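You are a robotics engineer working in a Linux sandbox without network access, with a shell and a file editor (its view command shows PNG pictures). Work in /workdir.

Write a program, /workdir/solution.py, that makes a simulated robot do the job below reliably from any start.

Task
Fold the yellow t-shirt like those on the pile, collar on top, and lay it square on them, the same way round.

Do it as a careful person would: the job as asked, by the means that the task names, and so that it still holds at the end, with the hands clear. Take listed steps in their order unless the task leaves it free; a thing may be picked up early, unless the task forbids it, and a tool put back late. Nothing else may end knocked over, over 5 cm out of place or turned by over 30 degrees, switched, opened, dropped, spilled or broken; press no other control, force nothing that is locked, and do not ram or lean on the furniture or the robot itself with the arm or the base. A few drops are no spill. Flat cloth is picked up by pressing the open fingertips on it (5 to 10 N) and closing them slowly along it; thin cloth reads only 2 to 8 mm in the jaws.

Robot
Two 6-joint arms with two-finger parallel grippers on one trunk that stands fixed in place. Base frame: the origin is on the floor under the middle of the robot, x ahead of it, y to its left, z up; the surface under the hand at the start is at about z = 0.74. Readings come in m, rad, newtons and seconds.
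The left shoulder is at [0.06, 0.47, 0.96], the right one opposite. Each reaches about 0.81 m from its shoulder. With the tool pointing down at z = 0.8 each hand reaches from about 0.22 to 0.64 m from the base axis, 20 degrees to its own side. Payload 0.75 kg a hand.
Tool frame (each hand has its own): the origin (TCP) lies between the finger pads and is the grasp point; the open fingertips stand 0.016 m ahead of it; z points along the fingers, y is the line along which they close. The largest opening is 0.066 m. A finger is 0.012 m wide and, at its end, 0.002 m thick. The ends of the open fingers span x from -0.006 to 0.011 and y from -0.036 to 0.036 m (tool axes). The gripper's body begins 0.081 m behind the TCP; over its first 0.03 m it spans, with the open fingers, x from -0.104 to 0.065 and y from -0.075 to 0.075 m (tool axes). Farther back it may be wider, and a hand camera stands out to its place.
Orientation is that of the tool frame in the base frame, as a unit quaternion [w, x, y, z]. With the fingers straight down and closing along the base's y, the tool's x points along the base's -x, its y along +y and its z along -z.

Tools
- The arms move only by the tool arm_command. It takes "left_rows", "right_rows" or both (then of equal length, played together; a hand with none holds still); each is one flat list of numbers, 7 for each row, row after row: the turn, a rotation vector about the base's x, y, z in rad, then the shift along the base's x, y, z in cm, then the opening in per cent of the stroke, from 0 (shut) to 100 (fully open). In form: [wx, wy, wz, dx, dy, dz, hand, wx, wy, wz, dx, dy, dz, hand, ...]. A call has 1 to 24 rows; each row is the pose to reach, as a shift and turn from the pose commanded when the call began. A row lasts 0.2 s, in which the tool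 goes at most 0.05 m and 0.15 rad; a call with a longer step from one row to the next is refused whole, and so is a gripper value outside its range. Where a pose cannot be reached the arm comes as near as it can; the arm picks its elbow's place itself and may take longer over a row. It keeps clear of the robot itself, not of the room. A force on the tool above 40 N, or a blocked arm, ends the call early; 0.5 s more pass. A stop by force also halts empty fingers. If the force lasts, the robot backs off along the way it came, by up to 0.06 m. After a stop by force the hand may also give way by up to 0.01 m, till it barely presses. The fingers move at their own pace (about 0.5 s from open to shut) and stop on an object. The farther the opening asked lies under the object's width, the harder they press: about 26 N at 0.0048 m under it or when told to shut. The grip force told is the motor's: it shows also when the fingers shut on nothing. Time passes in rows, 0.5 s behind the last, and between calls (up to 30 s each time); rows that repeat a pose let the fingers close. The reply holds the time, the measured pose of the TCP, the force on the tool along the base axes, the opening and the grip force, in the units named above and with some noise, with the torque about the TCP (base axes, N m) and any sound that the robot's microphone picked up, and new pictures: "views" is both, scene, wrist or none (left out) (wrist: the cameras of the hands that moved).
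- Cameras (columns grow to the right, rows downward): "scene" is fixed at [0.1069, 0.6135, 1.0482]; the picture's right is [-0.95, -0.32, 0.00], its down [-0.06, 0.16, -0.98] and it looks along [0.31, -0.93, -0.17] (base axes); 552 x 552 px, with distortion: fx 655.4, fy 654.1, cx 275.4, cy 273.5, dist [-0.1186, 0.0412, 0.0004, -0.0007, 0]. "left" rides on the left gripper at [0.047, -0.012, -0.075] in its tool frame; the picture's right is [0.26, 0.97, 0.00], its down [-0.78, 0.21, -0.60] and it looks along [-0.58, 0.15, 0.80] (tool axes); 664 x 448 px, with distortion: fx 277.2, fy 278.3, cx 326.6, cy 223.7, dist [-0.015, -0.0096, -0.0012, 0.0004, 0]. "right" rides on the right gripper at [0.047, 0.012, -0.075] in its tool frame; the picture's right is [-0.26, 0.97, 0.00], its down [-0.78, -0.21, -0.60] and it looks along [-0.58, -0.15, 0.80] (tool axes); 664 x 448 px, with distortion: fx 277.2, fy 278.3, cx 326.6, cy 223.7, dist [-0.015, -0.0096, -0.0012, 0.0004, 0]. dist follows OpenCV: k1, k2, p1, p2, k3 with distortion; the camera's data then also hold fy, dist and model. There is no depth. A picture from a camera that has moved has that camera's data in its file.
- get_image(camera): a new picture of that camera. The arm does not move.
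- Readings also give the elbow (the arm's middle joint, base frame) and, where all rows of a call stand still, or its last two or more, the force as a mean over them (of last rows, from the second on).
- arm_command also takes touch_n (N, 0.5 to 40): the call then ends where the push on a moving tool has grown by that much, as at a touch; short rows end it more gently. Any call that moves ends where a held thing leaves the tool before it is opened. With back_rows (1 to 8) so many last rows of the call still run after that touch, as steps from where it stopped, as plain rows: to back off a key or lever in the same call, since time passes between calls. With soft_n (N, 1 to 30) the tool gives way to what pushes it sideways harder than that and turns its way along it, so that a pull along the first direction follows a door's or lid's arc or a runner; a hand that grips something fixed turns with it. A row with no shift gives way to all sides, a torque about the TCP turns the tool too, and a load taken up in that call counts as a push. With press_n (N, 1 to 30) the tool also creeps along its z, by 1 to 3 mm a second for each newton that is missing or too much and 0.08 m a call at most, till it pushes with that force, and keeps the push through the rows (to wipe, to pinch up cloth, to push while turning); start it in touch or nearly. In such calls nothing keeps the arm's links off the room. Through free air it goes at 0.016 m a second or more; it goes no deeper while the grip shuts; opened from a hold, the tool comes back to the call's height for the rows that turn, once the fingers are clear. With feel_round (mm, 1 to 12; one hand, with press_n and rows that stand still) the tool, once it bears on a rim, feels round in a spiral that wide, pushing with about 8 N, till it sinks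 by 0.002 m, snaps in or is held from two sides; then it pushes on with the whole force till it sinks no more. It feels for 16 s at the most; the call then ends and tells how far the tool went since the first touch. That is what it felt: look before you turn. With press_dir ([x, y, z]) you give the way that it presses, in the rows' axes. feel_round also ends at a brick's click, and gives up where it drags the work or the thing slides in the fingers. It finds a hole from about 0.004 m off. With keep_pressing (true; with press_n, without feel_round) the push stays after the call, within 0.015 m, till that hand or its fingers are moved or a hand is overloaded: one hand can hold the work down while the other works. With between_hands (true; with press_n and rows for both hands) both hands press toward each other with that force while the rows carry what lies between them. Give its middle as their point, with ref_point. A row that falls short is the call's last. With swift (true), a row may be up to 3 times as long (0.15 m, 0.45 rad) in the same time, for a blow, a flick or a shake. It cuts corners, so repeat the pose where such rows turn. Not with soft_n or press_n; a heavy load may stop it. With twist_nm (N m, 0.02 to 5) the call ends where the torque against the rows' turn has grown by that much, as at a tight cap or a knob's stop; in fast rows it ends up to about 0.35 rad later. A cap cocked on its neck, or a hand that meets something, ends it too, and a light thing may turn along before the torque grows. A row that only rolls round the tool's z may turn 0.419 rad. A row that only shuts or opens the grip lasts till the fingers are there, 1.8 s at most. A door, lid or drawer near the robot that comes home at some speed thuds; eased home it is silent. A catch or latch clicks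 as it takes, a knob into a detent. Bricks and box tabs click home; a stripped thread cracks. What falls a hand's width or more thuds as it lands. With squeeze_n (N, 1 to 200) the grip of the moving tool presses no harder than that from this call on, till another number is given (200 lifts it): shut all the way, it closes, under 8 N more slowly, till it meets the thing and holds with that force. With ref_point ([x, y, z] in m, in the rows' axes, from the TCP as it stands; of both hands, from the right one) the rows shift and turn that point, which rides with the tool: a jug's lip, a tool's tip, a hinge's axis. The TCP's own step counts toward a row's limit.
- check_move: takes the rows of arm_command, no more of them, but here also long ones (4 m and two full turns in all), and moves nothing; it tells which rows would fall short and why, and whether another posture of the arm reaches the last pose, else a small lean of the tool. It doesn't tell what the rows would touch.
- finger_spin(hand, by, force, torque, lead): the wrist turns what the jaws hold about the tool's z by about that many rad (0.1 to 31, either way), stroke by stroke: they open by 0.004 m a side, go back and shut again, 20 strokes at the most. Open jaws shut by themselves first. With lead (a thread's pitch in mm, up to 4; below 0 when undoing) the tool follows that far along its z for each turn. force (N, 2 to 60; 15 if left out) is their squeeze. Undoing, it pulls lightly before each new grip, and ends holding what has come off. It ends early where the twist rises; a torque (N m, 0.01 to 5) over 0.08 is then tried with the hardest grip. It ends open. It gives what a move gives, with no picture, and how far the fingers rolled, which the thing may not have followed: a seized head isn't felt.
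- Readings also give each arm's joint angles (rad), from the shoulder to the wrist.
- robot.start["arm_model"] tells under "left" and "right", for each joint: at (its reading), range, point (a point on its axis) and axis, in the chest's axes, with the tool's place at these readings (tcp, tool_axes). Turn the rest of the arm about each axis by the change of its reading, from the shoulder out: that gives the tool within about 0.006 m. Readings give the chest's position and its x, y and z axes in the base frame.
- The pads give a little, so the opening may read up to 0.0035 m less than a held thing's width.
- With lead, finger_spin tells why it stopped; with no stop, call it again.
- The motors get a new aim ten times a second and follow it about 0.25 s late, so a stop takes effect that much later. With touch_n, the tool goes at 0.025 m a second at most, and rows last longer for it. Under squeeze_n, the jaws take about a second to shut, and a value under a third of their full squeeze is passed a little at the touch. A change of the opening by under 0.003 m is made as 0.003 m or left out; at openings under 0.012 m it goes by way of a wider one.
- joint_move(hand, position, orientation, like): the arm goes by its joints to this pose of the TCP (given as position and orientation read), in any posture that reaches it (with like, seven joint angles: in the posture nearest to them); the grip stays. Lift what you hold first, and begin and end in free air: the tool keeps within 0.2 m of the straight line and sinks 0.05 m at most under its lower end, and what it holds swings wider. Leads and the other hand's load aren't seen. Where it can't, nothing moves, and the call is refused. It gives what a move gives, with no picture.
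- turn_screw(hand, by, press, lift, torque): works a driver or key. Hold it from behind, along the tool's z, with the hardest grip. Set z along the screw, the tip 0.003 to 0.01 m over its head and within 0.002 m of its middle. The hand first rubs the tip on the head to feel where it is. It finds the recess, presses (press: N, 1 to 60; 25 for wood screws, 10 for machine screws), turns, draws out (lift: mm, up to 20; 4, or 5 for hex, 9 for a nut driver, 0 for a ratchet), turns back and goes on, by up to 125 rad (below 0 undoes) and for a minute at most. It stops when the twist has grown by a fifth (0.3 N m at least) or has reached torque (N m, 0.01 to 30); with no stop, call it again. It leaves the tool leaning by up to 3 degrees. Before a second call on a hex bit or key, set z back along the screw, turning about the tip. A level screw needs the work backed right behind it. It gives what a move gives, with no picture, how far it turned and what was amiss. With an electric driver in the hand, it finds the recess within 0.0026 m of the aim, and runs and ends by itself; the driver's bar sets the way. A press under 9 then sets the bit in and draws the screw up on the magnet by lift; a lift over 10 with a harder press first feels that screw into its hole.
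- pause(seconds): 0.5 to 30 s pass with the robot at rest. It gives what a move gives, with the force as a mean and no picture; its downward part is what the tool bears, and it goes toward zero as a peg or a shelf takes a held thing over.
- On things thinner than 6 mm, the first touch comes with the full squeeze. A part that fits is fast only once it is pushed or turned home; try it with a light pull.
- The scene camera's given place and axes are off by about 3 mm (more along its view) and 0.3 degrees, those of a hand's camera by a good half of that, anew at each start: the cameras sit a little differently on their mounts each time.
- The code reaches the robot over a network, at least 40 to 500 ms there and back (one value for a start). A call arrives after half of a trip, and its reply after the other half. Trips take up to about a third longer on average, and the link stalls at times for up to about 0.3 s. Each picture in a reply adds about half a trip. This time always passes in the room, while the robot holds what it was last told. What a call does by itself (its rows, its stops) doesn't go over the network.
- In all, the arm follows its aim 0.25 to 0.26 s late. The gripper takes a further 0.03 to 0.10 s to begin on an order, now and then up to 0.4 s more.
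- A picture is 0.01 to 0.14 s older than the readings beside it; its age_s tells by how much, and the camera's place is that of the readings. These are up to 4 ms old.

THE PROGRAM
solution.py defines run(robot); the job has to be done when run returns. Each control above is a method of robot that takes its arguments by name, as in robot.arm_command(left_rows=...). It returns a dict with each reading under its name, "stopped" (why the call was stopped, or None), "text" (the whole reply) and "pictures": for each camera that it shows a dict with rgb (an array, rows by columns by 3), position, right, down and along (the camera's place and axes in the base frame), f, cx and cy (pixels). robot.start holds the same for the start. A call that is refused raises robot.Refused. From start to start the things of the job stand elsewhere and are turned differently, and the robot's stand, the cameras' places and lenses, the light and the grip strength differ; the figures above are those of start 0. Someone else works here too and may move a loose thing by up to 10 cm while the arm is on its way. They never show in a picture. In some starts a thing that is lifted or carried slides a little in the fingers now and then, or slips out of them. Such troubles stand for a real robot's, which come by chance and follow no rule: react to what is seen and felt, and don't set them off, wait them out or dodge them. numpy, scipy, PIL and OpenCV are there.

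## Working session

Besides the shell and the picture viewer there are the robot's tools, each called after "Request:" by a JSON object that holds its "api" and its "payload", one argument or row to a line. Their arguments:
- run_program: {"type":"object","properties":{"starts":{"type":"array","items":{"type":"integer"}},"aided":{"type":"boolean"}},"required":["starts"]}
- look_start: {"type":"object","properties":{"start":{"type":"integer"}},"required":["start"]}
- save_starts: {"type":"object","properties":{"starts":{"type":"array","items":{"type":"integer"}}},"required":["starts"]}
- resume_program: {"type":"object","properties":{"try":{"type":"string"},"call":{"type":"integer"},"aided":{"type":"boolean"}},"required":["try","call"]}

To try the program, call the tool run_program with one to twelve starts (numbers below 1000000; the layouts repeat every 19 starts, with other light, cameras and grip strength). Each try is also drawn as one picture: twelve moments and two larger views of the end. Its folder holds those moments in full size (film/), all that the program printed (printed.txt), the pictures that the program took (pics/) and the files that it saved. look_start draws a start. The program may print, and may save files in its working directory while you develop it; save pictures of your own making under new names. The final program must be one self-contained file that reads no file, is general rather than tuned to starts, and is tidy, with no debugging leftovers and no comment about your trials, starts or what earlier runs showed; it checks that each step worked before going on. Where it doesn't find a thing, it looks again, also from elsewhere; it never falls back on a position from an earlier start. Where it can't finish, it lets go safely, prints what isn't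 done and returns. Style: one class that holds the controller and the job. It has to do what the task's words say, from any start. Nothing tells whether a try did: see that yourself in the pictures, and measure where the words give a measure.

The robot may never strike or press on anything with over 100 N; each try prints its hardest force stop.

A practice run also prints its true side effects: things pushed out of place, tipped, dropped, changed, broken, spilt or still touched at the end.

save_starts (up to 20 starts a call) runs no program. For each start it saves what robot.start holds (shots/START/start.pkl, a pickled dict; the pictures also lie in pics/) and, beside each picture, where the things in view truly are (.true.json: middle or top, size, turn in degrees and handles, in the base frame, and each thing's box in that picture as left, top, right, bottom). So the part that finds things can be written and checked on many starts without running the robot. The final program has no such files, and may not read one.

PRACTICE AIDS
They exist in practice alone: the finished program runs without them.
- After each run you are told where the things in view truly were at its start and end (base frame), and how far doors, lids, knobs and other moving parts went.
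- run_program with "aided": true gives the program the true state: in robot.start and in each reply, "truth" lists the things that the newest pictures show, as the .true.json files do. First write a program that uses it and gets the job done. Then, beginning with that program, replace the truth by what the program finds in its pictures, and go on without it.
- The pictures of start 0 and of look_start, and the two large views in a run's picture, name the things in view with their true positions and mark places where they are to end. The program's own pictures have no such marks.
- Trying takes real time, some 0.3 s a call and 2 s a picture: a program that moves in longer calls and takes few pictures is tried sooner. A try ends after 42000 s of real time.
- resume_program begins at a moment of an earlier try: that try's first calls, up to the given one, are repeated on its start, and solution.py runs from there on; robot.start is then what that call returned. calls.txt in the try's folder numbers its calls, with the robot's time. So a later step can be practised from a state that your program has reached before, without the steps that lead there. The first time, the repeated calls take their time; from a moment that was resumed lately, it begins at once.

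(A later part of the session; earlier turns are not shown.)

View /workdir/dev/m_scene.png

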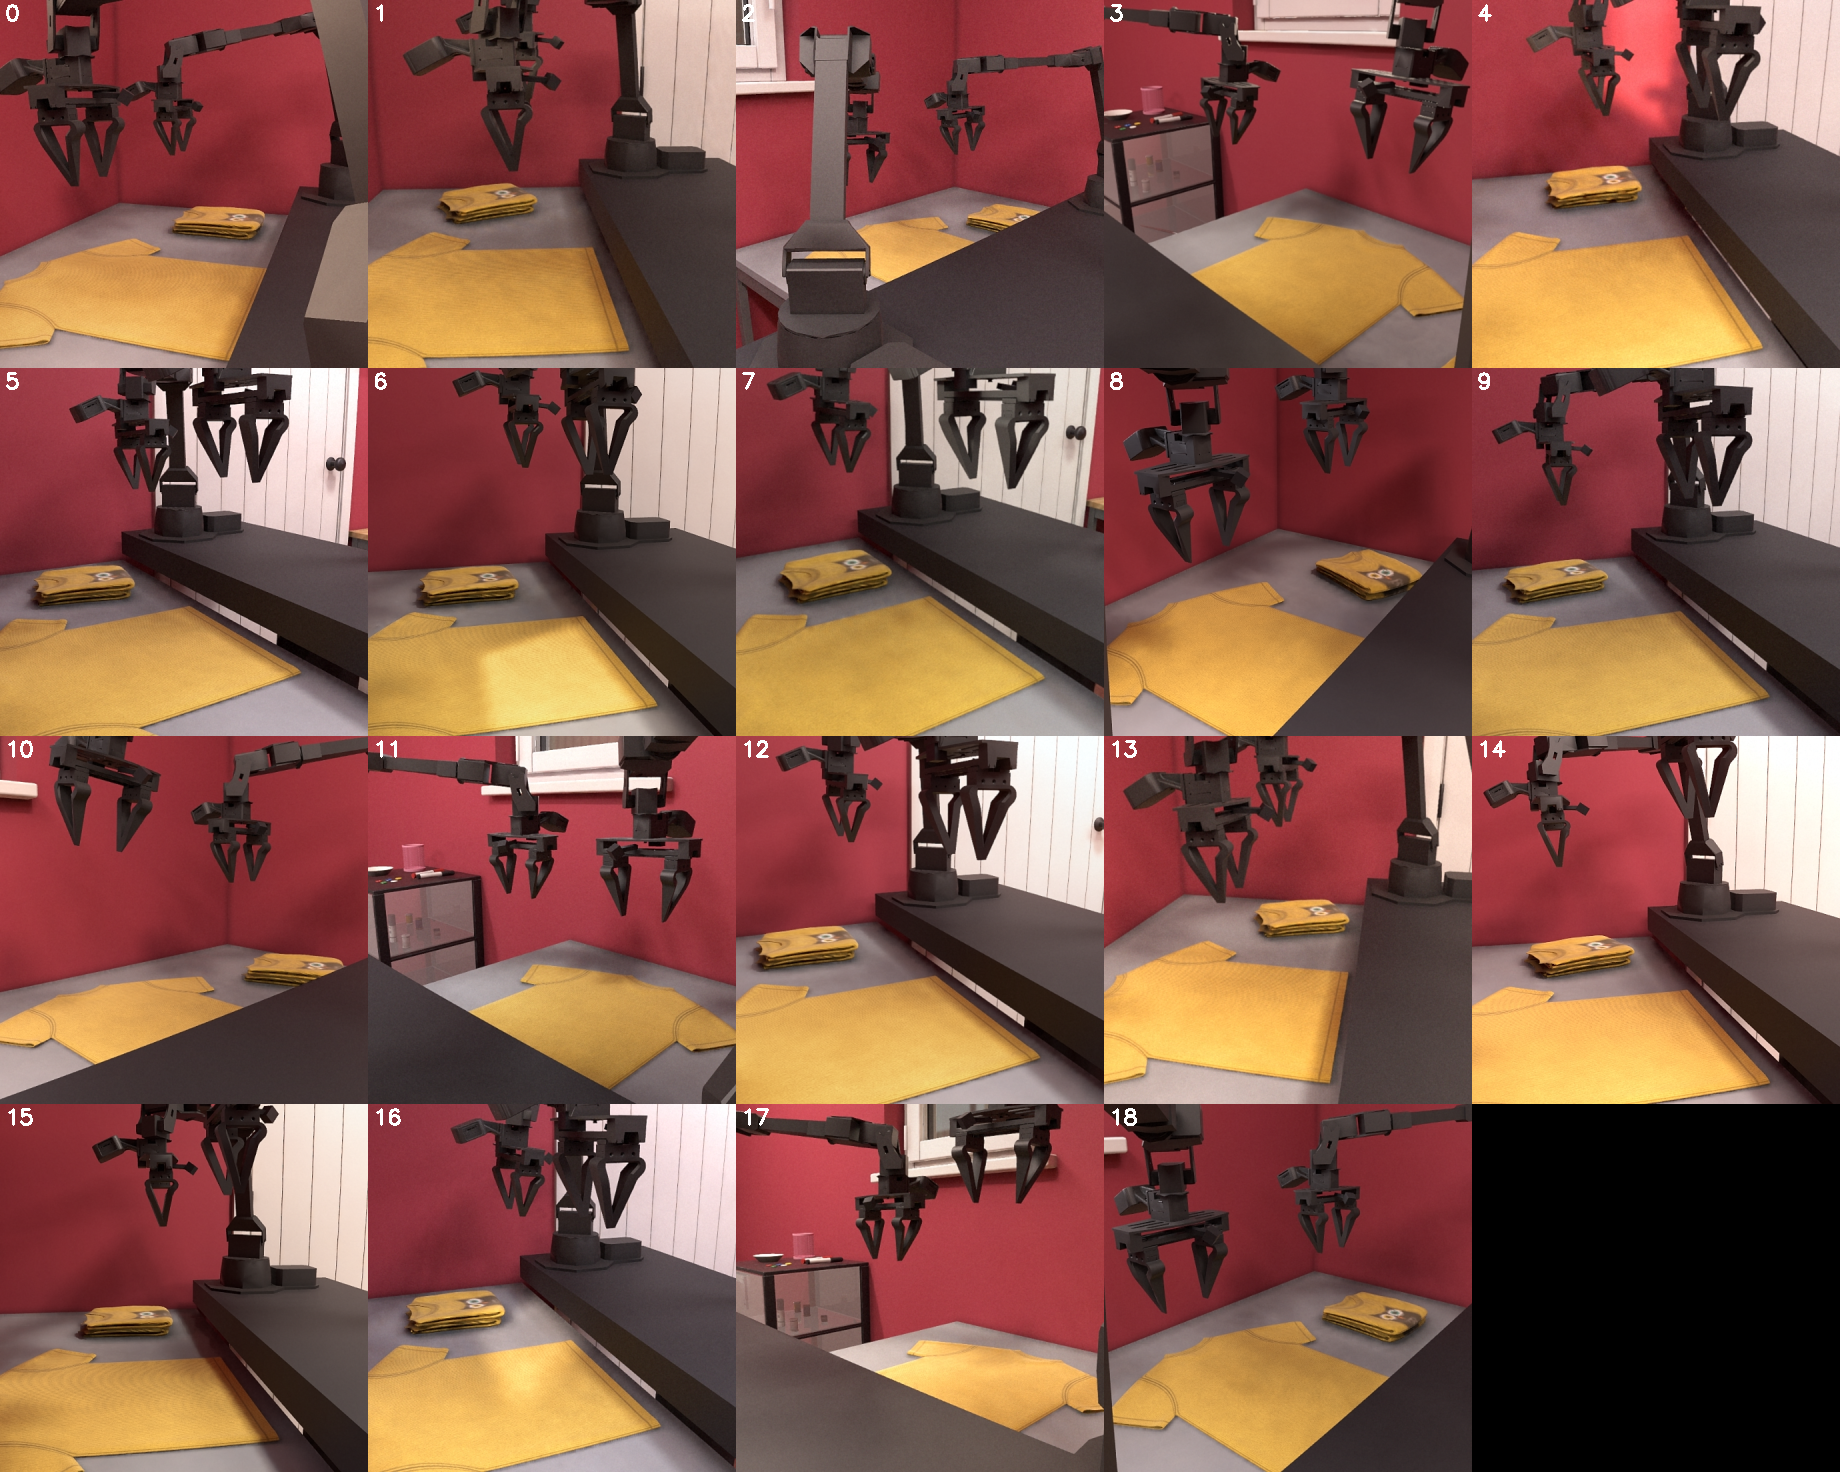

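View /workdir/dev/m_right.png

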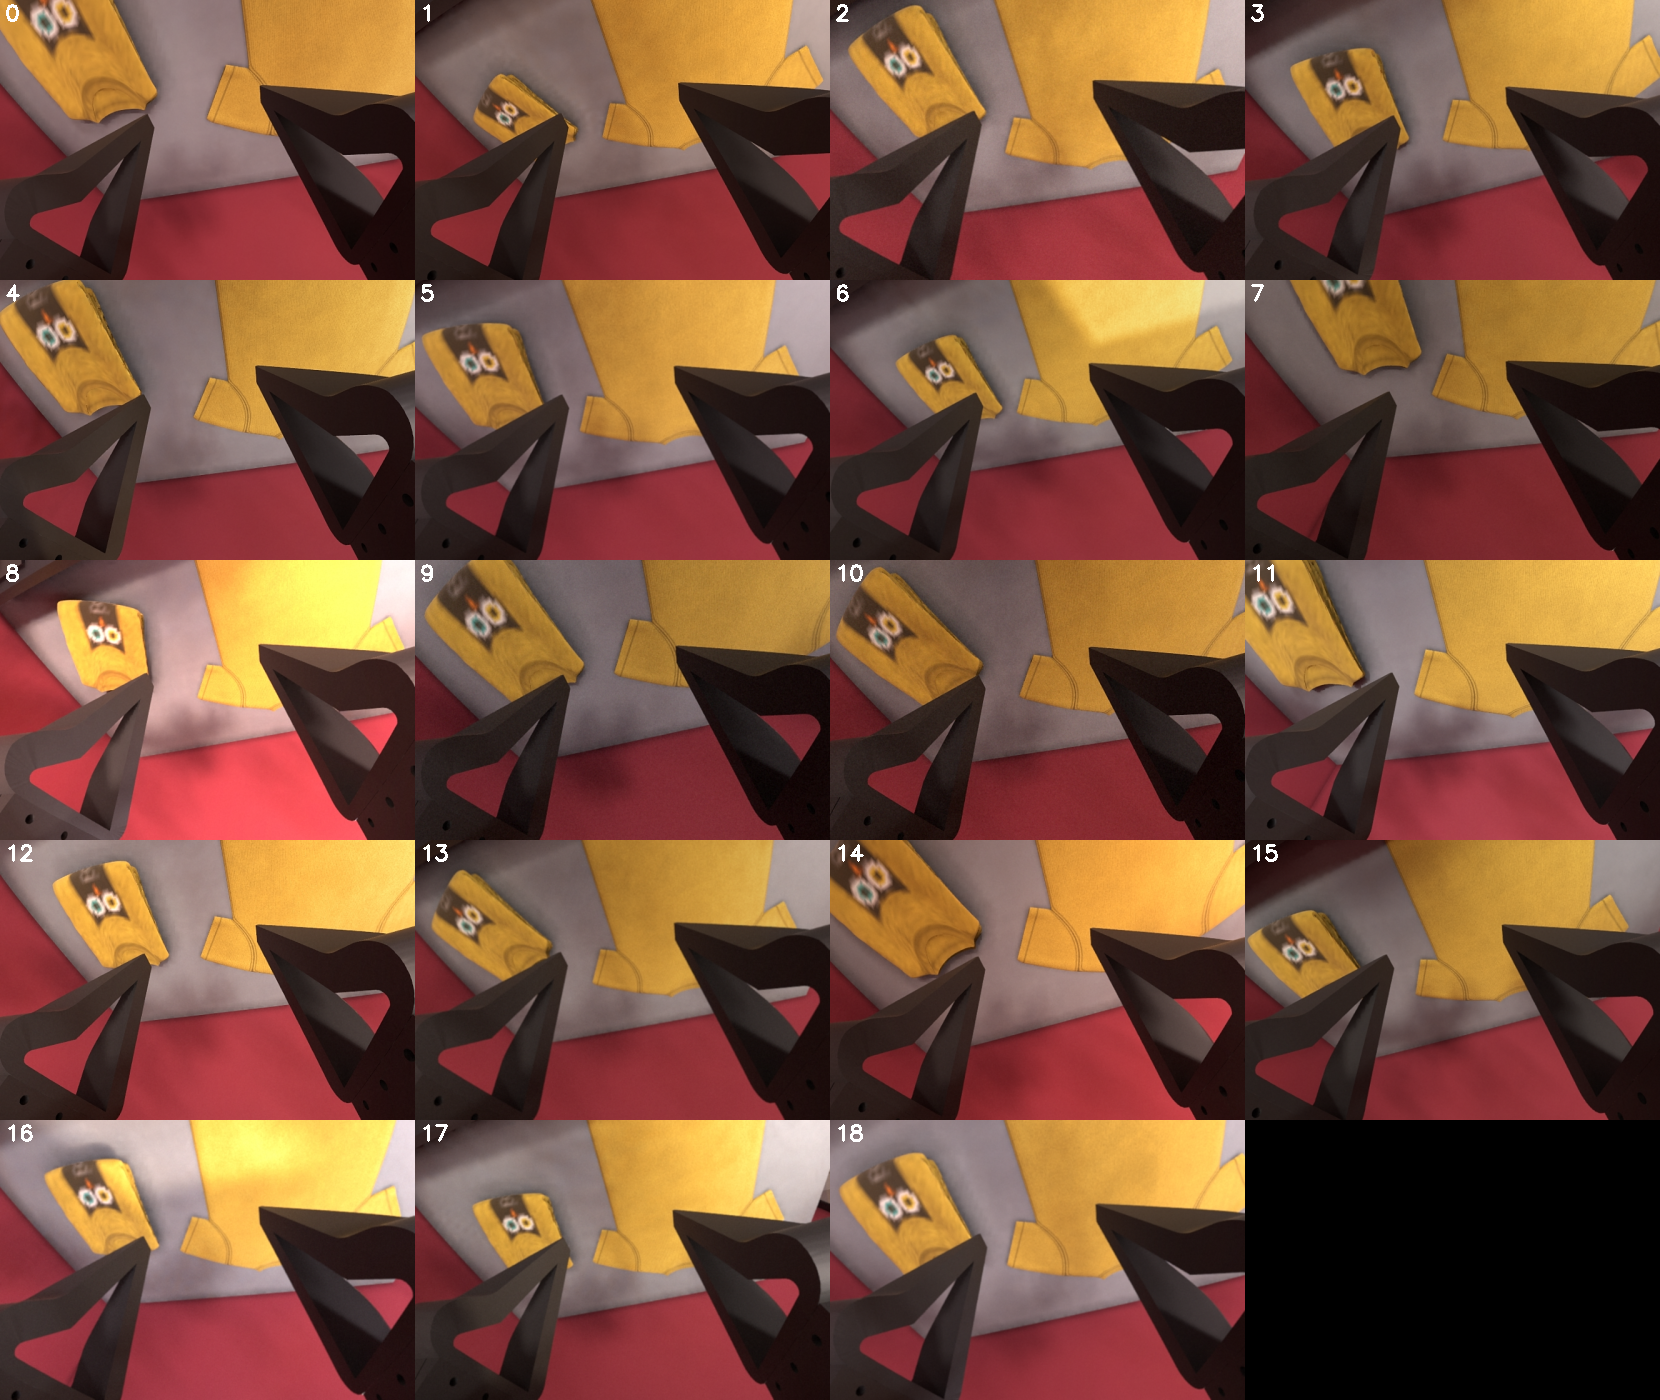

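```bash
cd /workdir; cat > dev/lib.py <<'E'
import cv2, numpy as np, pickle, json
def proj(cam,P):
    P=np.asarray(P,float); d=P-np.asarray(cam['position'])
    X=d@np.asarray(cam['right']);Y=d@np.asarray(cam['down']);Z=d@np.asarray(cam['along'])
    Zs=np.where(Z>1e-3,Z,np.nan)
    x=X/Zs;y=Y/Zs;r2=x*x+y*y
    k1,k2,p1,p2,k3=cam['dist']
    f=1+k1*r2+k2*r2*r2+k3*r2**3
    xd=x*f+2*p1*x*y+p2*(r2+2*x*x); yd=y*f+p1*(r2+2*y*y)+2*p2*x*y
    bad=~(r2<2.6)
    u=np.where(bad,-1e4,cam['f']*xd+cam['cx']);v=np.where(bad,-1e4,cam['fy']*yd+cam['cy'])
    return np.stack([u,v],-1)
def ortho(cam,z=0.742,res=0.002,xr=(0.1,0.85),yr=(-0.7,0.5),rgb=None):
    xs=np.arange(xr[1],xr[0],-res);ys=np.arange(yr[1],yr[0],-res)
    X,Y=np.meshgrid(xs,ys,indexing='ij')
    uv=proj(cam,np.stack([X,Y,np.full_like(X,z)],-1)).astype(np.float32)
    im=cv2.remap(cam['rgb'] if rgb is None else rgb,uv[...,0],uv[...,1],cv2.INTER_LINEAR)
    return im[:,:,::-1].copy()
def topx(p,res=0.002,xr=(0.1,0.85),yr=(-0.7,0.5)):
    return (int(round((yr[1]-p[1])/res)),int(round((xr[1]-p[0])/res)))
def loadpic(path):
    c=json.load(open(path[:-4]+'.json')); c['rgb']=cv2.imread(path)[:,:,::-1].copy(); return c
E
cat > dev/o1.py <<'E'
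import sys; sys.path.insert(0,'dev')
from lib import *
rows=[]
for i in [1,6,15]:
    s=pickle.load(open(f'shots/{i}/start.pkl','rb'))
    t=json.load(open(f'shots/{i}/pics/000_right.true.json'))['things']
    r=[]
    for c in ['scene','left','right']:
        im=ortho(s['pictures'][c])
        for p in t[0]['corners']+[t[0]['neck']]: cv2.circle(im,topx(p),3,(255,0,0),-1)
        for o in t[1:]:
            a=np.radians(o['yaw']);R=np.array([[np.cos(a),-np.sin(a)],[np.sin(a),np.cos(a)]])
            pts=[topx(np.array(o['centre'][:2])+R@(np.array(o['size'][:2])*q/2)) for q in [(1,1),(1,-1),(-1,-1),(-1,1)]]
            cv2.polylines(im,[np.array(pts)],True,(255,0,0),1)
        r.append(im)
    rows.append(np.hstack(r))
cv2.imwrite('dev/o.png',np.vstack(rows))
E
python3 dev/o1.py
```

```text
(no output)
```

View /workdir/dev/o.png

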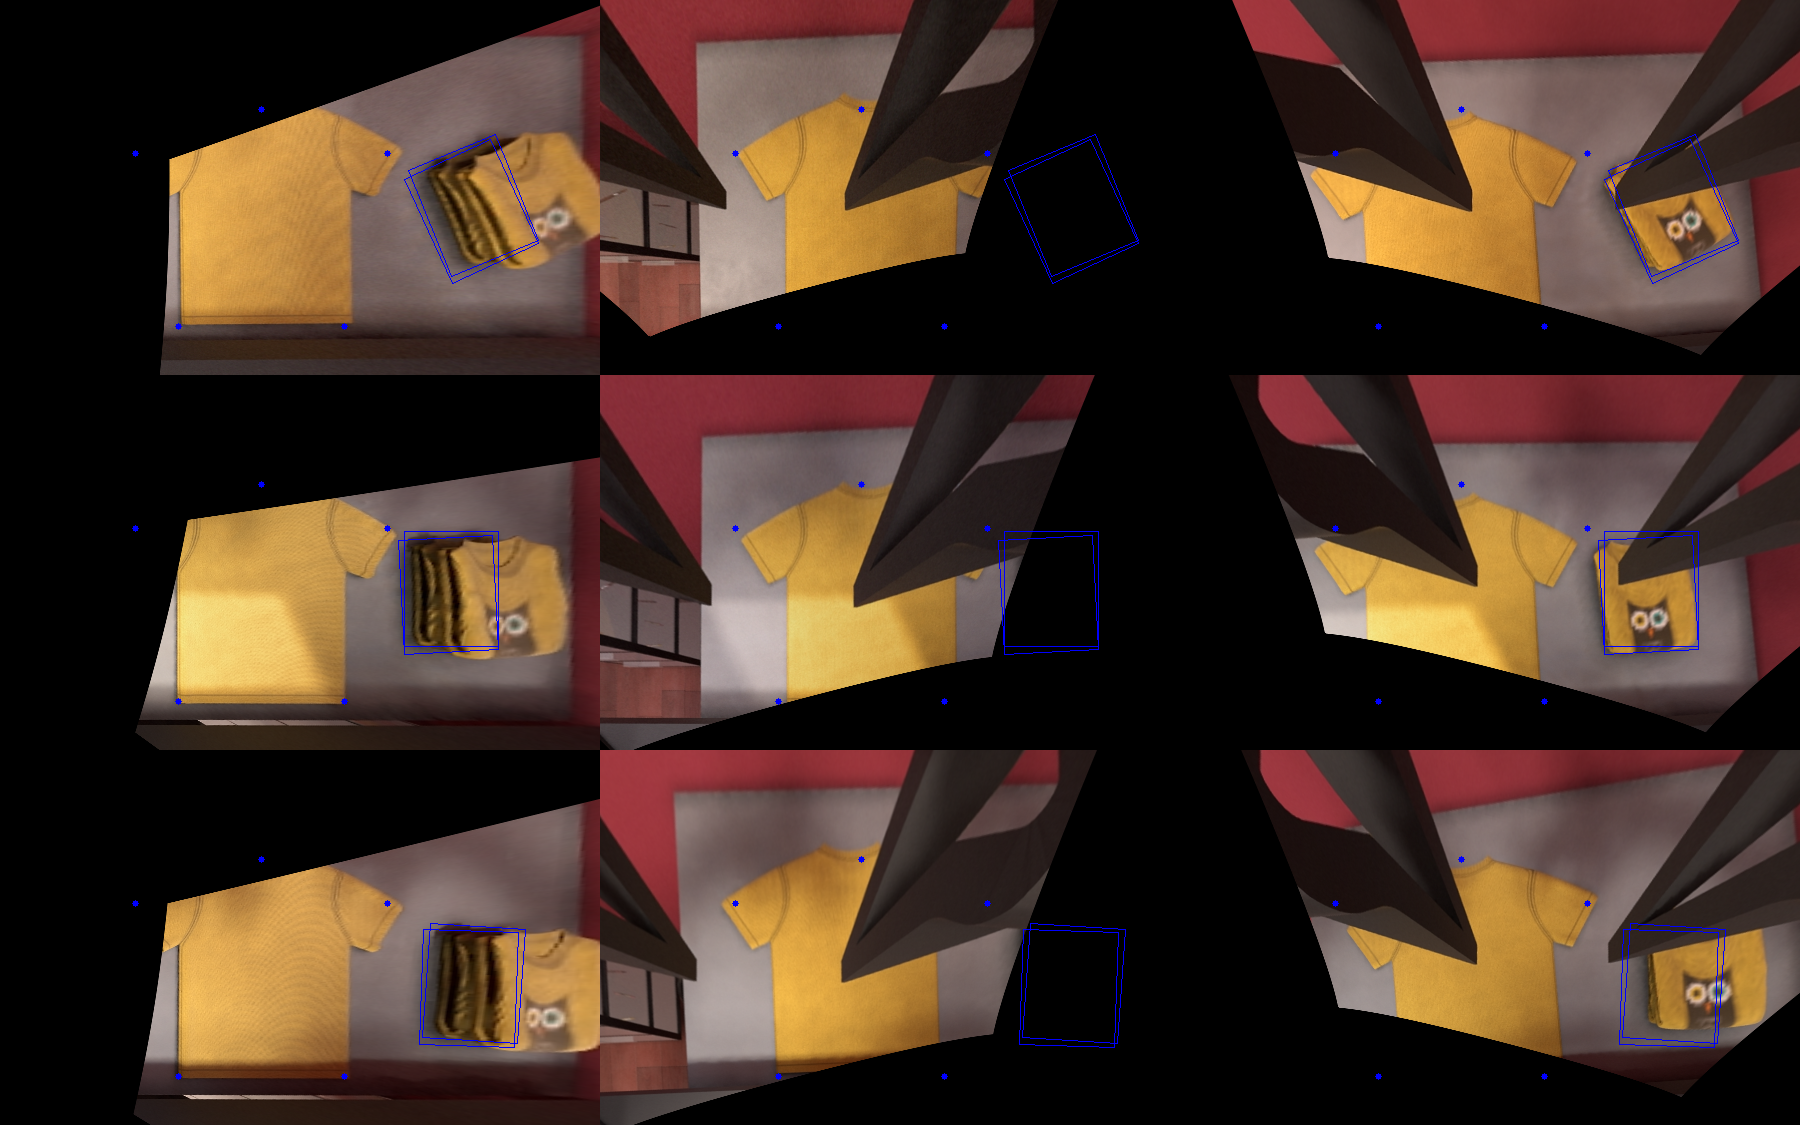

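```bash
cd /workdir; cat > dev/kin.py <<'E'
import numpy as np, pickle
from scipy.spatial.transform import Rotation as Rot
from scipy.optimize import least_squares
s=pickle.load(open('/workdir/shots/0/start.pkl','rb'))
M=s['arm_model']
def fk(side,q,model=None,pts=False):
    m=(model or M)[side]; R=np.eye(3); t=np.zeros(3); P=[]
    for i in range(7):
        a=np.array(m['axis'][i]); p=np.array(m['point'][i])
        P.append(R@p+t+[0,0,.96])
        if np.linalg.norm(a)<.5: continue
        Ri=Rot.from_rotvec(a/np.linalg.norm(a)*(q[i]-m['at'][i])).as_matrix()
        t=t+R@(p-Ri@p); R=R@Ri
    T=np.array(m['tool_axes']).T
    out=R@np.array(m['tcp'])+t+[0,0,.96],R@T
    return (*out,P) if pts else out
def ik(side,p,R,q0=None):
    m=M[side]; idx=[0,1,3,4,5,6]; q=np.array(m['at'] if q0 is None else q0,float)
    lo=np.array(m['range'])[idx,0];hi=np.array(m['range'])[idx,1]
    def f(x):
        q[idx]=x; pp,RR=fk(side,q)
        return np.r_[pp-p,0.2*Rot.from_matrix(RR@R.T).as_rotvec()]
    r=least_squares(f,np.clip(q[idx],lo+1e-4,hi-1e-4),bounds=(lo,hi)); q[idx]=r.x
    return q.copy(),np.linalg.norm(r.fun)
DOWN=np.diag([-1.,1,-1])
def ori(yaw=0,lean=0,leandir=0):
    a=np.radians(leandir); ax=np.array([np.sin(a),-np.cos(a),0])
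    return Rot.from_rotvec(ax*np.radians(lean)).as_matrix()@Rot.from_euler('z',yaw,degrees=True).as_matrix()@DOWN
if __name__=='__main__':
    for sd in M:
        m=M[sd];P=np.array(m['point'])
        print(sd,np.linalg.norm(P[3]-P[1]),np.linalg.norm(P[5]-P[3]),np.linalg.norm(np.array(m['tcp'])-P[5]))
        print(fk(sd,[0,0,0,np.pi/2,0,0,0]), fk(sd,m['at']))
    sh={'left':np.array([.06,.47]),'right':np.array([.06,-.47])}
    for sd in ['left']:
      for r in [0.5,0.55,0.58,0.6,0.62,0.65,0.68,0.7,0.72,0.75,.78]:
        for lean in range(0,91,5):
            p=np.r_[sh[sd]+r*np.array([np.cos(-.7),np.sin(-.7)]),0.755]
            q,e=ik(sd,p,ori(-40,lean,np.degrees(-.7)))
            if e<1e-4 and q[3]>0.25: print(r,lean,q.round(2)); break
E
python3 dev/kin.py
```

```text
left 0.3058395984826033 0.29999823332813147 0.19972007911073938
(array([0.61926446, 0.46998522, 1.26008278]), array([[ 9.24097414e-04,  7.15391316e-05,  9.99997627e-01],
       [-8.32209034e-04,  9.99957803e-01, -1.53694533e-05],
       [-9.99957916e-01, -8.29172703e-04,  8.80585071e-04]])) (array([0.3837, 0.163 , 0.977 ]), array([[-0.9999,  0.0045, -0.0099],
       [ 0.0044,  0.9999,  0.0099],
       [ 0.0099,  0.0098, -0.9999]]))
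right 0.30588903216689545 0.3000688920897999 0.1998237473374974
(array([ 0.61941553, -0.46999839,  1.26010212]), array([[ 9.08357779e-04,  1.08435173e-04,  1.00001212e+00],
       [ 9.11142289e-04,  1.00004552e+00, -7.05421179e-05],
       [-9.99976297e-01,  9.19634056e-04,  8.79525358e-04]])) (array([ 0.4133, -0.2476,  0.97  ]), array([[-0.9999, -0.0033, -0.012 ],
       [-0.0032,  1.    , -0.009 ],
       [ 0.012 , -0.009 , -0.9999]]))
0.5 0 [ 0.7   0.79  0.    1.4  -0.    0.95  0.  ]
0.55 0 [ 0.7   0.96  0.    1.06 -0.    1.13  0.  ]
0.58 0 [ 0.7   1.09  0.    0.78 -0.    1.27  0.  ]
0.6 5 [ 0.7   1.11  0.    0.75 -0.    1.19  0.  ]
0.62 10 [ 0.7   1.13  0.    0.72 -0.    1.12  0.  ]
0.65 20 [ 0.7   1.13  0.    0.76 -0.    0.91  0.  ]
0.68 30 [ 0.7   1.15  0.    0.77 -0.    0.7   0.  ]
0.7 35 [ 0.7   1.2   0.    0.7  -0.    0.64  0.  ]
0.72 45 [ 0.7   1.21  0.    0.75 -0.    0.39  0.  ]
```

```bash
cd /workdir; cat > dev/base.py <<'E'
import numpy as np, cv2, pickle, time
from scipy.spatial.transform import Rotation as Rot
DOWN=np.diag([-1.,1,-1])
def ori(yaw=0,lean=0,leandir=0):
    a=np.radians(leandir); ax=np.array([np.sin(a),-np.cos(a),0])
    return Rot.from_rotvec(ax*np.radians(lean)).as_matrix()@Rot.from_euler('z',yaw,degrees=True).as_matrix()@DOWN
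def qmat(q): return Rot.from_quat([q[1],q[2],q[3],q[0]]).as_matrix()
def rv(R): return Rot.from_matrix(R).as_rotvec()
class Bot:
    def __init__(s,robot):
        s.r=robot; s.last=robot.start; s.cmd={}; s.grip={}; s.n=0; s.log=[]; s.t0=time.time()
        for h in ('left','right'):
            s.cmd[h]=s.pose(h); s.grip[h]=100 if s.last[h+'_grip_width']>0.02 else 0
    def pose(s,h): return np.array(s.last[h+'_position']),qmat(s.last[h+'_orientation'])
    def note(s,tag,rep,hs=('left','right')):
        s.last={**s.last,**rep}
        s.log.append((tag,{k:v for k,v in rep.items()},{h:s.cmd[h] for h in s.cmd}))
        t=f"[{tag}] t={rep.get('time')} real={time.time()-s.t0:.0f} stop={rep.get('stopped')}"
        for h in hs:
            p,R=s.pose(h)
            t+=f"\n    {h[0]} p={p.round(4)} cmd-p={((s.cmd[h][0]-p)*1000).round(1)} dR={np.degrees(rv(s.cmd[h][1]@R.T)).round(1)} F={s.last[h+'_contact_force']} w={s.last[h+'_grip_width']} g={s.last[h+'_grip_force']}"
        print(t,flush=True)
    def save(s): pickle.dump(s.log,open('log.pkl','wb'))
    def go(s,tag='',v=0.04,w=0.13,minrows=1,hold=0,views=None,**kw):
        paths={h:kw.pop(h) for h in ('left','right') if h in kw}
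        paths={h:(p if isinstance(p,list) else [p]) for h,p in paths.items()}
        K=len(next(iter(paths.values())))
        cur={h:(*s.cmd[h],s.grip[h]) for h in paths}; seq={h:[] for h in paths}
        for k in range(K):
            tgt={}; n=minrows
            for h in paths:
                p,R,g=paths[h][k]
                tgt[h]=(cur[h][0] if p is None else np.array(p,float),cur[h][1] if R is None else R,cur[h][2] if g is None else g)
                n=max(n,int(np.ceil(np.linalg.norm(tgt[h][0]-cur[h][0])/v)),int(np.ceil(np.linalg.norm(rv(tgt[h][1]@cur[h][1].T))/w)))
            for h in paths:
                a,b=cur[h],tgt[h]; d=rv(b[1]@a[1].T)
                for i in range(1,n+1):
                    u=i/n; seq[h].append((a[0]+u*(b[0]-a[0]),Rot.from_rotvec(u*d).as_matrix()@a[1],a[2]+u*(b[2]-a[2])))
                cur[h]=b
        for h in seq: seq[h]+= [seq[h][-1]]*hold
        N=len(next(iter(seq.values())))
        for i in range(0,N,24):
            args={}
            for h in seq:
                p0,R0=s.cmd[h]; rows=[]
                for p,R,g in seq[h][i:i+24]: rows+=[*rv(R@R0.T),*((p-p0)*100),min(100,max(0,g))]
                args[h+'_rows']=[float(x) for x in rows]
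            if views and i+24>=N: args['views']=views
            rep=s.r.arm_command(**args,**kw)
            for h in seq:
                p,R,g=seq[h][i:i+24][-1]; s.cmd[h]=(p,R); s.grip[h]=g
            s.note(tag,rep,list(seq))
            if rep.get('stopped') or 'press_n' in kw or 'touch_n' in kw:
                print('    TEXT:',[l for l in rep['text'].split('\n') if not l.startswith(('left_','right_','chest','time'))])
            if rep.get('stopped'):
                for h in seq: s.cmd[h]=s.pose(h)
                break
        return rep
    def pic(s,*cams):
        for c in cams:
            rep=s.r.get_image(camera=c); s.log.append(('pic_'+c,rep,dict(s.cmd)))
E
cat > dev/e1.py <<'E'
def run(robot):
    b=Bot(robot)
    try:
        b.go('up',left=((.36,.15,1.10),ori(0,-10),100),right=((.36,-.25,1.10),ori(0,-10),100),hold=2,views='both')
        b.go('shut',left=(None,None,0),right=(None,None,0),hold=4,views='wrist')
        b.go('over',left=((.53,.17,.80),ori(0),60),hold=2,views='both')
        b.go('touch',left=((.53,.17,.735),None,None),v=0.01,touch_n=4,views='both')
        b.go('press',left=(None,None,None),minrows=4,press_n=7)
        b.go('pinch',left=(None,None,0),minrows=10,hold=3,press_n=7,views='both')
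        b.cmd['left']=(b.pose('left')[0],b.cmd['left'][1])
        b.go('lift',left=((.53,.15,.83),None,0),v=0.02,hold=2,views='both')
        b.pic('right')
        b.go('over',left=((.53,.07,.86),ori(0,15,-45),0),v=0.02,hold=2,views='both')
        b.pic('right')
        b.go('down',left=((.53,-.02,.78),ori(0,35,-45),0),v=0.02,hold=2,views='both')
        b.pic('right')
        b.go('open',left=(None,None,60),minrows=3,hold=2)
        b.go('away',left=[((.50,.01,.85),None,None),((.36,.15,1.10),ori(0,-10),100)],hold=2,views='both')
        b.pic('right')
    finally: b.save()
E
cat dev/base.py dev/e1.py > solution.py
```

```text
(no output)
```

Request:
{"api": "run_program", "payload": {
  "starts": [7],
  "aided": true
}}

```text
start 7: the program ran to its end; ended at 27 s after 15 calls; force stops 0; side effects: none; picture: runs/002_start7/film.png
truly, at the start (base frame, m): yellow t-shirt middle [0.428, -0.022, 0.742], its own corners (two of the hem, then the upper outer ends) [[0.197, -0.189, 0.742], [0.197, 0.144, 0.742], [0.543, 0.23, 0.743], [0.543, -0.274, 0.743]], the middle of its top edge [0.631, -0.022, 0.742], 100% lying open; folded yellow t-shirt middle [0.338, -0.36, 0.771], turned -90.0 degrees; folded yellow t-shirt middle [0.349, -0.369, 0.75], turned -93.0 degrees
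truly, at the end (base frame, m): yellow t-shirt middle [0.432, -0.035, 0.745], its own corners (two of the hem, then the upper outer ends) [[0.209, -0.182, 0.742], [0.211, 0.047, 0.746], [0.553, 0.038, 0.758], [0.562, -0.245, 0.741]], the middle of its top edge [0.625, 0.013, 0.742], 75% lying open; folded yellow t-shirt middle [0.338, -0.36, 0.771], turned -90.0 degrees; folded yellow t-shirt middle [0.349, -0.369, 0.75], turned -93.0 degrees
[up] t=1.6 real=6 stop=None
    l p=[0.3592 0.1499 1.1021] cmd-p=[ 0.8  0.1 -2.1] dR=[ 0.1  0.1 -0.2] F=[-8.3, 7.1, -5.8] w=0.0661 g=0.0
    r p=[ 0.3623 -0.2486  1.0947] cmd-p=[-2.3 -1.4  5.3] dR=[ 0.6 -0.7  0.4] F=[3.5, 1.7, -1.3] w=0.0661 g=0.0
[shut] t=3.7 real=12 stop=None
    l p=[0.3593 0.1497 1.1022] cmd-p=[ 0.7  0.3 -2.2] dR=[ 0.1  0.1 -0.2] F=[-7.2, 5.0, -4.7] w=0.0 g=25.5
    r p=[ 0.3614 -0.2481  1.0957] cmd-p=[-1.4 -1.9  4.3] dR=[ 0.3 -0.7  0.3] F=[5.3, 3.5, 0.7] w=0.0 g=25.7
[over] t=6.5 real=20 stop=None
    l p=[0.525  0.1722 0.8   ] cmd-p=[ 5.  -2.2  0. ] dR=[ 0.3 -0.5 -0.1] F=[-9.4, 5.4, 2.0] w=0.0399 g=0.2
[touch] t=9.4 real=43 stop=stopped in row 6 (left hand): the force on the tool changed by as much as was asked; the commanded pose now lies on the row's line, as far along as the tool got
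    l p=[0.5277 0.1711 0.7581] cmd-p=[  2.3  -1.1 -23.1] dR=[ 0.7  0.  -0.1] F=[2.3, -2.2, 1.7] w=0.0399 g=0.1
    TEXT: ["left joints allow a turn about the tool's z of: [3.491, -2.443]", "stopped in row 6 (left hand): the force on the tool changed by as much as was asked; the commanded pose now lies on the row's line, as far along as the tool got"]
[press] t=10.8 real=68 stop=None
    l p=[0.5275 0.1713 0.7579] cmd-p=[ 0.2 -0.2  0.2] dR=[ 0.  -0.1 -0.1] F=[-8.3, 5.0, 10.4] w=0.0403 g=0.6
    TEXT: ["left joints allow a turn about the tool's z of: [3.491, -2.443]"]
[pinch] t=14.6 real=161 stop=None
    l p=[0.5308 0.1708 0.7577] cmd-p=[-3.1  0.3  0.4] dR=[ 0.3  0.6 -0.3] F=[-1.4, 1.2, 9.1] w=0.0032 g=32.9
    TEXT: ["left joints allow a turn about the tool's z of: [3.491, -2.443]"]
[lift] t=16.4 real=234 stop=None
    l p=[0.5229 0.1555 0.8028] cmd-p=[ 7.1 -5.5 27.2] dR=[-1.3 -1.8 -0.1] F=[1.0, -0.5, -4.6] w=0.0032 g=32.4
[over] t=18.6 real=327 stop=None
    l p=[0.5228 0.0757 0.8286] cmd-p=[ 7.2 -5.7 31.4] dR=[-2.  -1.9 -0. ] F=[4.5, -3.4, -4.8] w=0.0032 g=32.8
[down] t=21.1 real=428 stop=None
    l p=[ 0.5271 -0.0154  0.7672] cmd-p=[ 2.9 -4.6 12.8] dR=[-0.8 -0.3 -0.4] F=[-6.6, 7.1, 2.9] w=0.0032 g=33.1
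[open] t=23.4 real=497 stop=None
    l p=[ 0.5266 -0.0207  0.7716] cmd-p=[3.4 0.7 8.4] dR=[-0.1  0.2  0.2] F=[1.5, -1.5, 4.1] w=0.0399 g=0.2
[away] t=26.6 real=546 stop=None
    l p=[0.3606 0.1479 1.0843] cmd-p=[-0.6  2.1 15.7] dR=[-1.5 -0.6  0.2] F=[-1.1, -1.0, -4.5] w=0.0661 g=0.1
```

```bash
cd /workdir; ls -R runs/002_start7 | head -100; cat runs/002_start7/calls.txt | cut -c1-200
```

```text
runs/002_start7:
calls.txt
film
film.png
log.pkl
pics
printed.txt
solution.py

runs/002_start7/film:
00_0s.png
01_2s.png
02_6s.png
03_6s.png
04_9s.png
05_15s.png
06_16s.png
07_19s.png
08_21s.png
09_21s.png
10_27s.png
11_27s.png

runs/002_start7/pics:
000_left.json
000_left.png
000_right.json
000_right.png
000_scene.json
000_scene.png
001_left.json
001_left.png
001_right.json
001_right.png
001_scene.json
001_scene.png
002_left.json
002_left.png
002_right.json
002_right.png
003_left.json
003_left.png
003_scene.json
003_scene.png
004_left.json
004_left.png
004_scene.json
004_scene.png
006_left.json
006_left.png
006_scene.json
006_scene.png
007_left.json
007_left.png
007_scene.json
007_scene.png
008_right.json
008_right.png
009_left.json
009_left.png
009_scene.json
009_scene.png
010_right.json
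010_right.png
011_left.json
011_left.png
011_scene.json
011_scene.png
012_right.json
012_right.png
014_left.json
014_left.png
014_scene.json
014_scene.png
015_right.json
015_right.png
1 1.6 s arm_command
2 3.7 s arm_command
3 6.5 s arm_command
4 9.4 s arm_command
5 10.8 s arm_command
6 14.6 s arm_command
7 16.4 s arm_command
8 16.6 s get_image
9 18.6 s arm_command
10 18.7 s get_image
11 21.1 s arm_command
12 21.2 s get_image
13 23.4 s arm_command
14 26.6 s arm_command
15 26.7 s get_image
```

View /workdir/runs/002_start7/film.png

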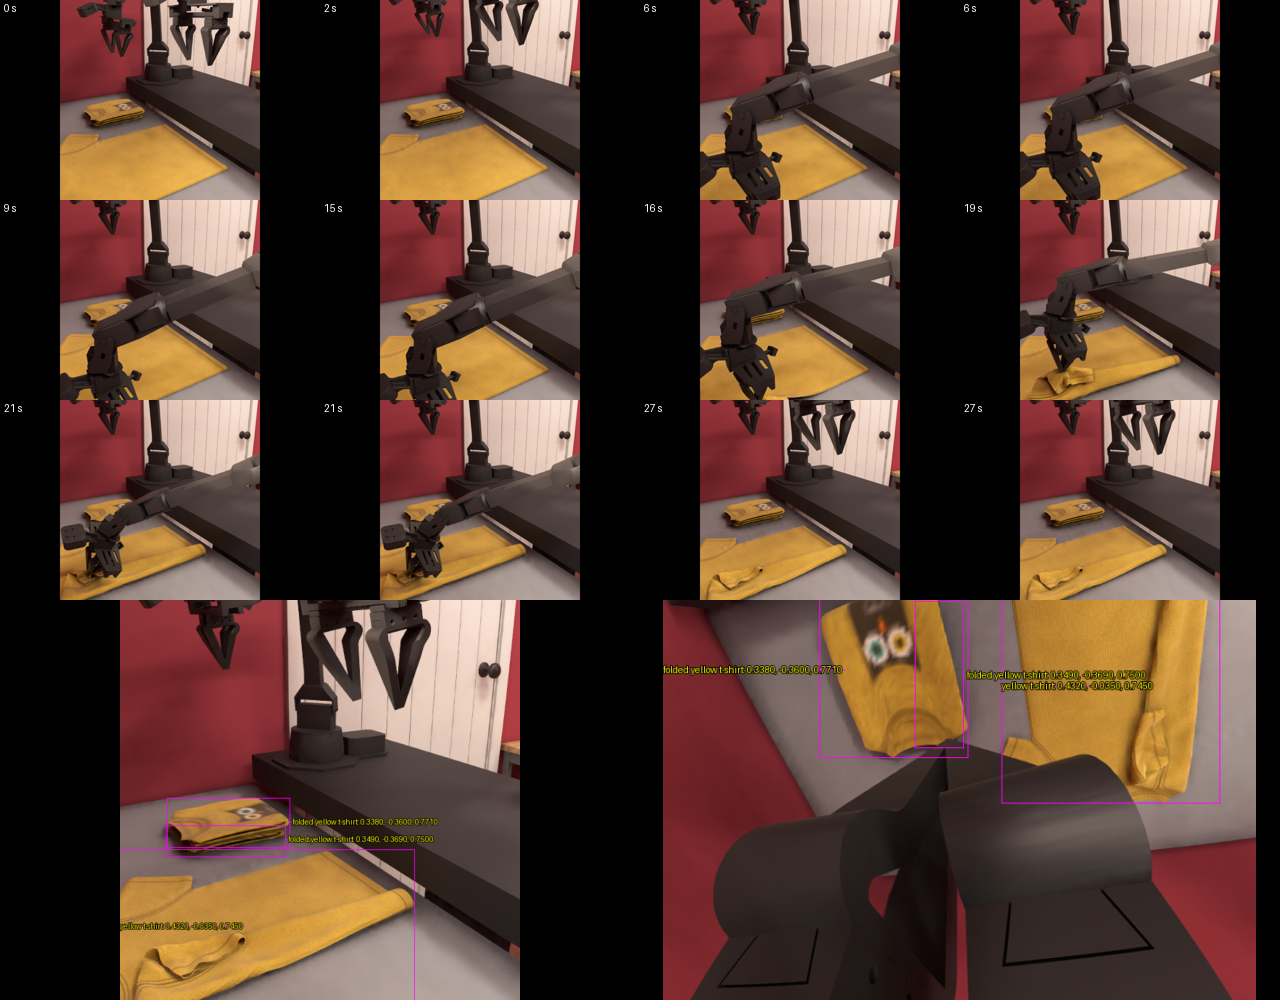

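```bash
cd /workdir; cat > dev/sheet.py <<'E'
import sys,cv2,numpy as np,glob,os
# usage: sheet.py rundir cols height name1 name2 ...
d=sys.argv[1];cols=int(sys.argv[2]);H=int(sys.argv[3]);W=int(H*664/448)
ims=[]
for n in sys.argv[4:]:
  for f in sorted(glob.glob(f'{d}/pics/{n}.png') or glob.glob(f'{d}/{n}.png')):
    im=cv2.imread(f)
    if 'scene' not in f and '/pics/' in f: im=im[::-1,::-1]
    s=min(H/im.shape[0],W/im.shape[1]); im=cv2.resize(im,None,fx=s,fy=s,interpolation=cv2.INTER_AREA)
    c=np.zeros((H,W,3),np.uint8); c[:im.shape[0],:im.shape[1]]=im[:H,:W]
    cv2.putText(c,os.path.basename(f)[:-4],(4,16),0,0.5,(255,255,255),1); ims.append(c)
while len(ims)%cols: ims.append(np.zeros_like(ims[0]))
cv2.imwrite('dev/s.png',np.vstack([np.hstack(ims[i:i+cols]) for i in range(0,len(ims),cols)]))
E
python3 dev/sheet.py runs/002_start7 3 400 001_left 004_left 006_left 007_left 008_right 009_scene 009_left 010_right 011_left 012_right 014_left 014_scene
```

```text
(no output)
```

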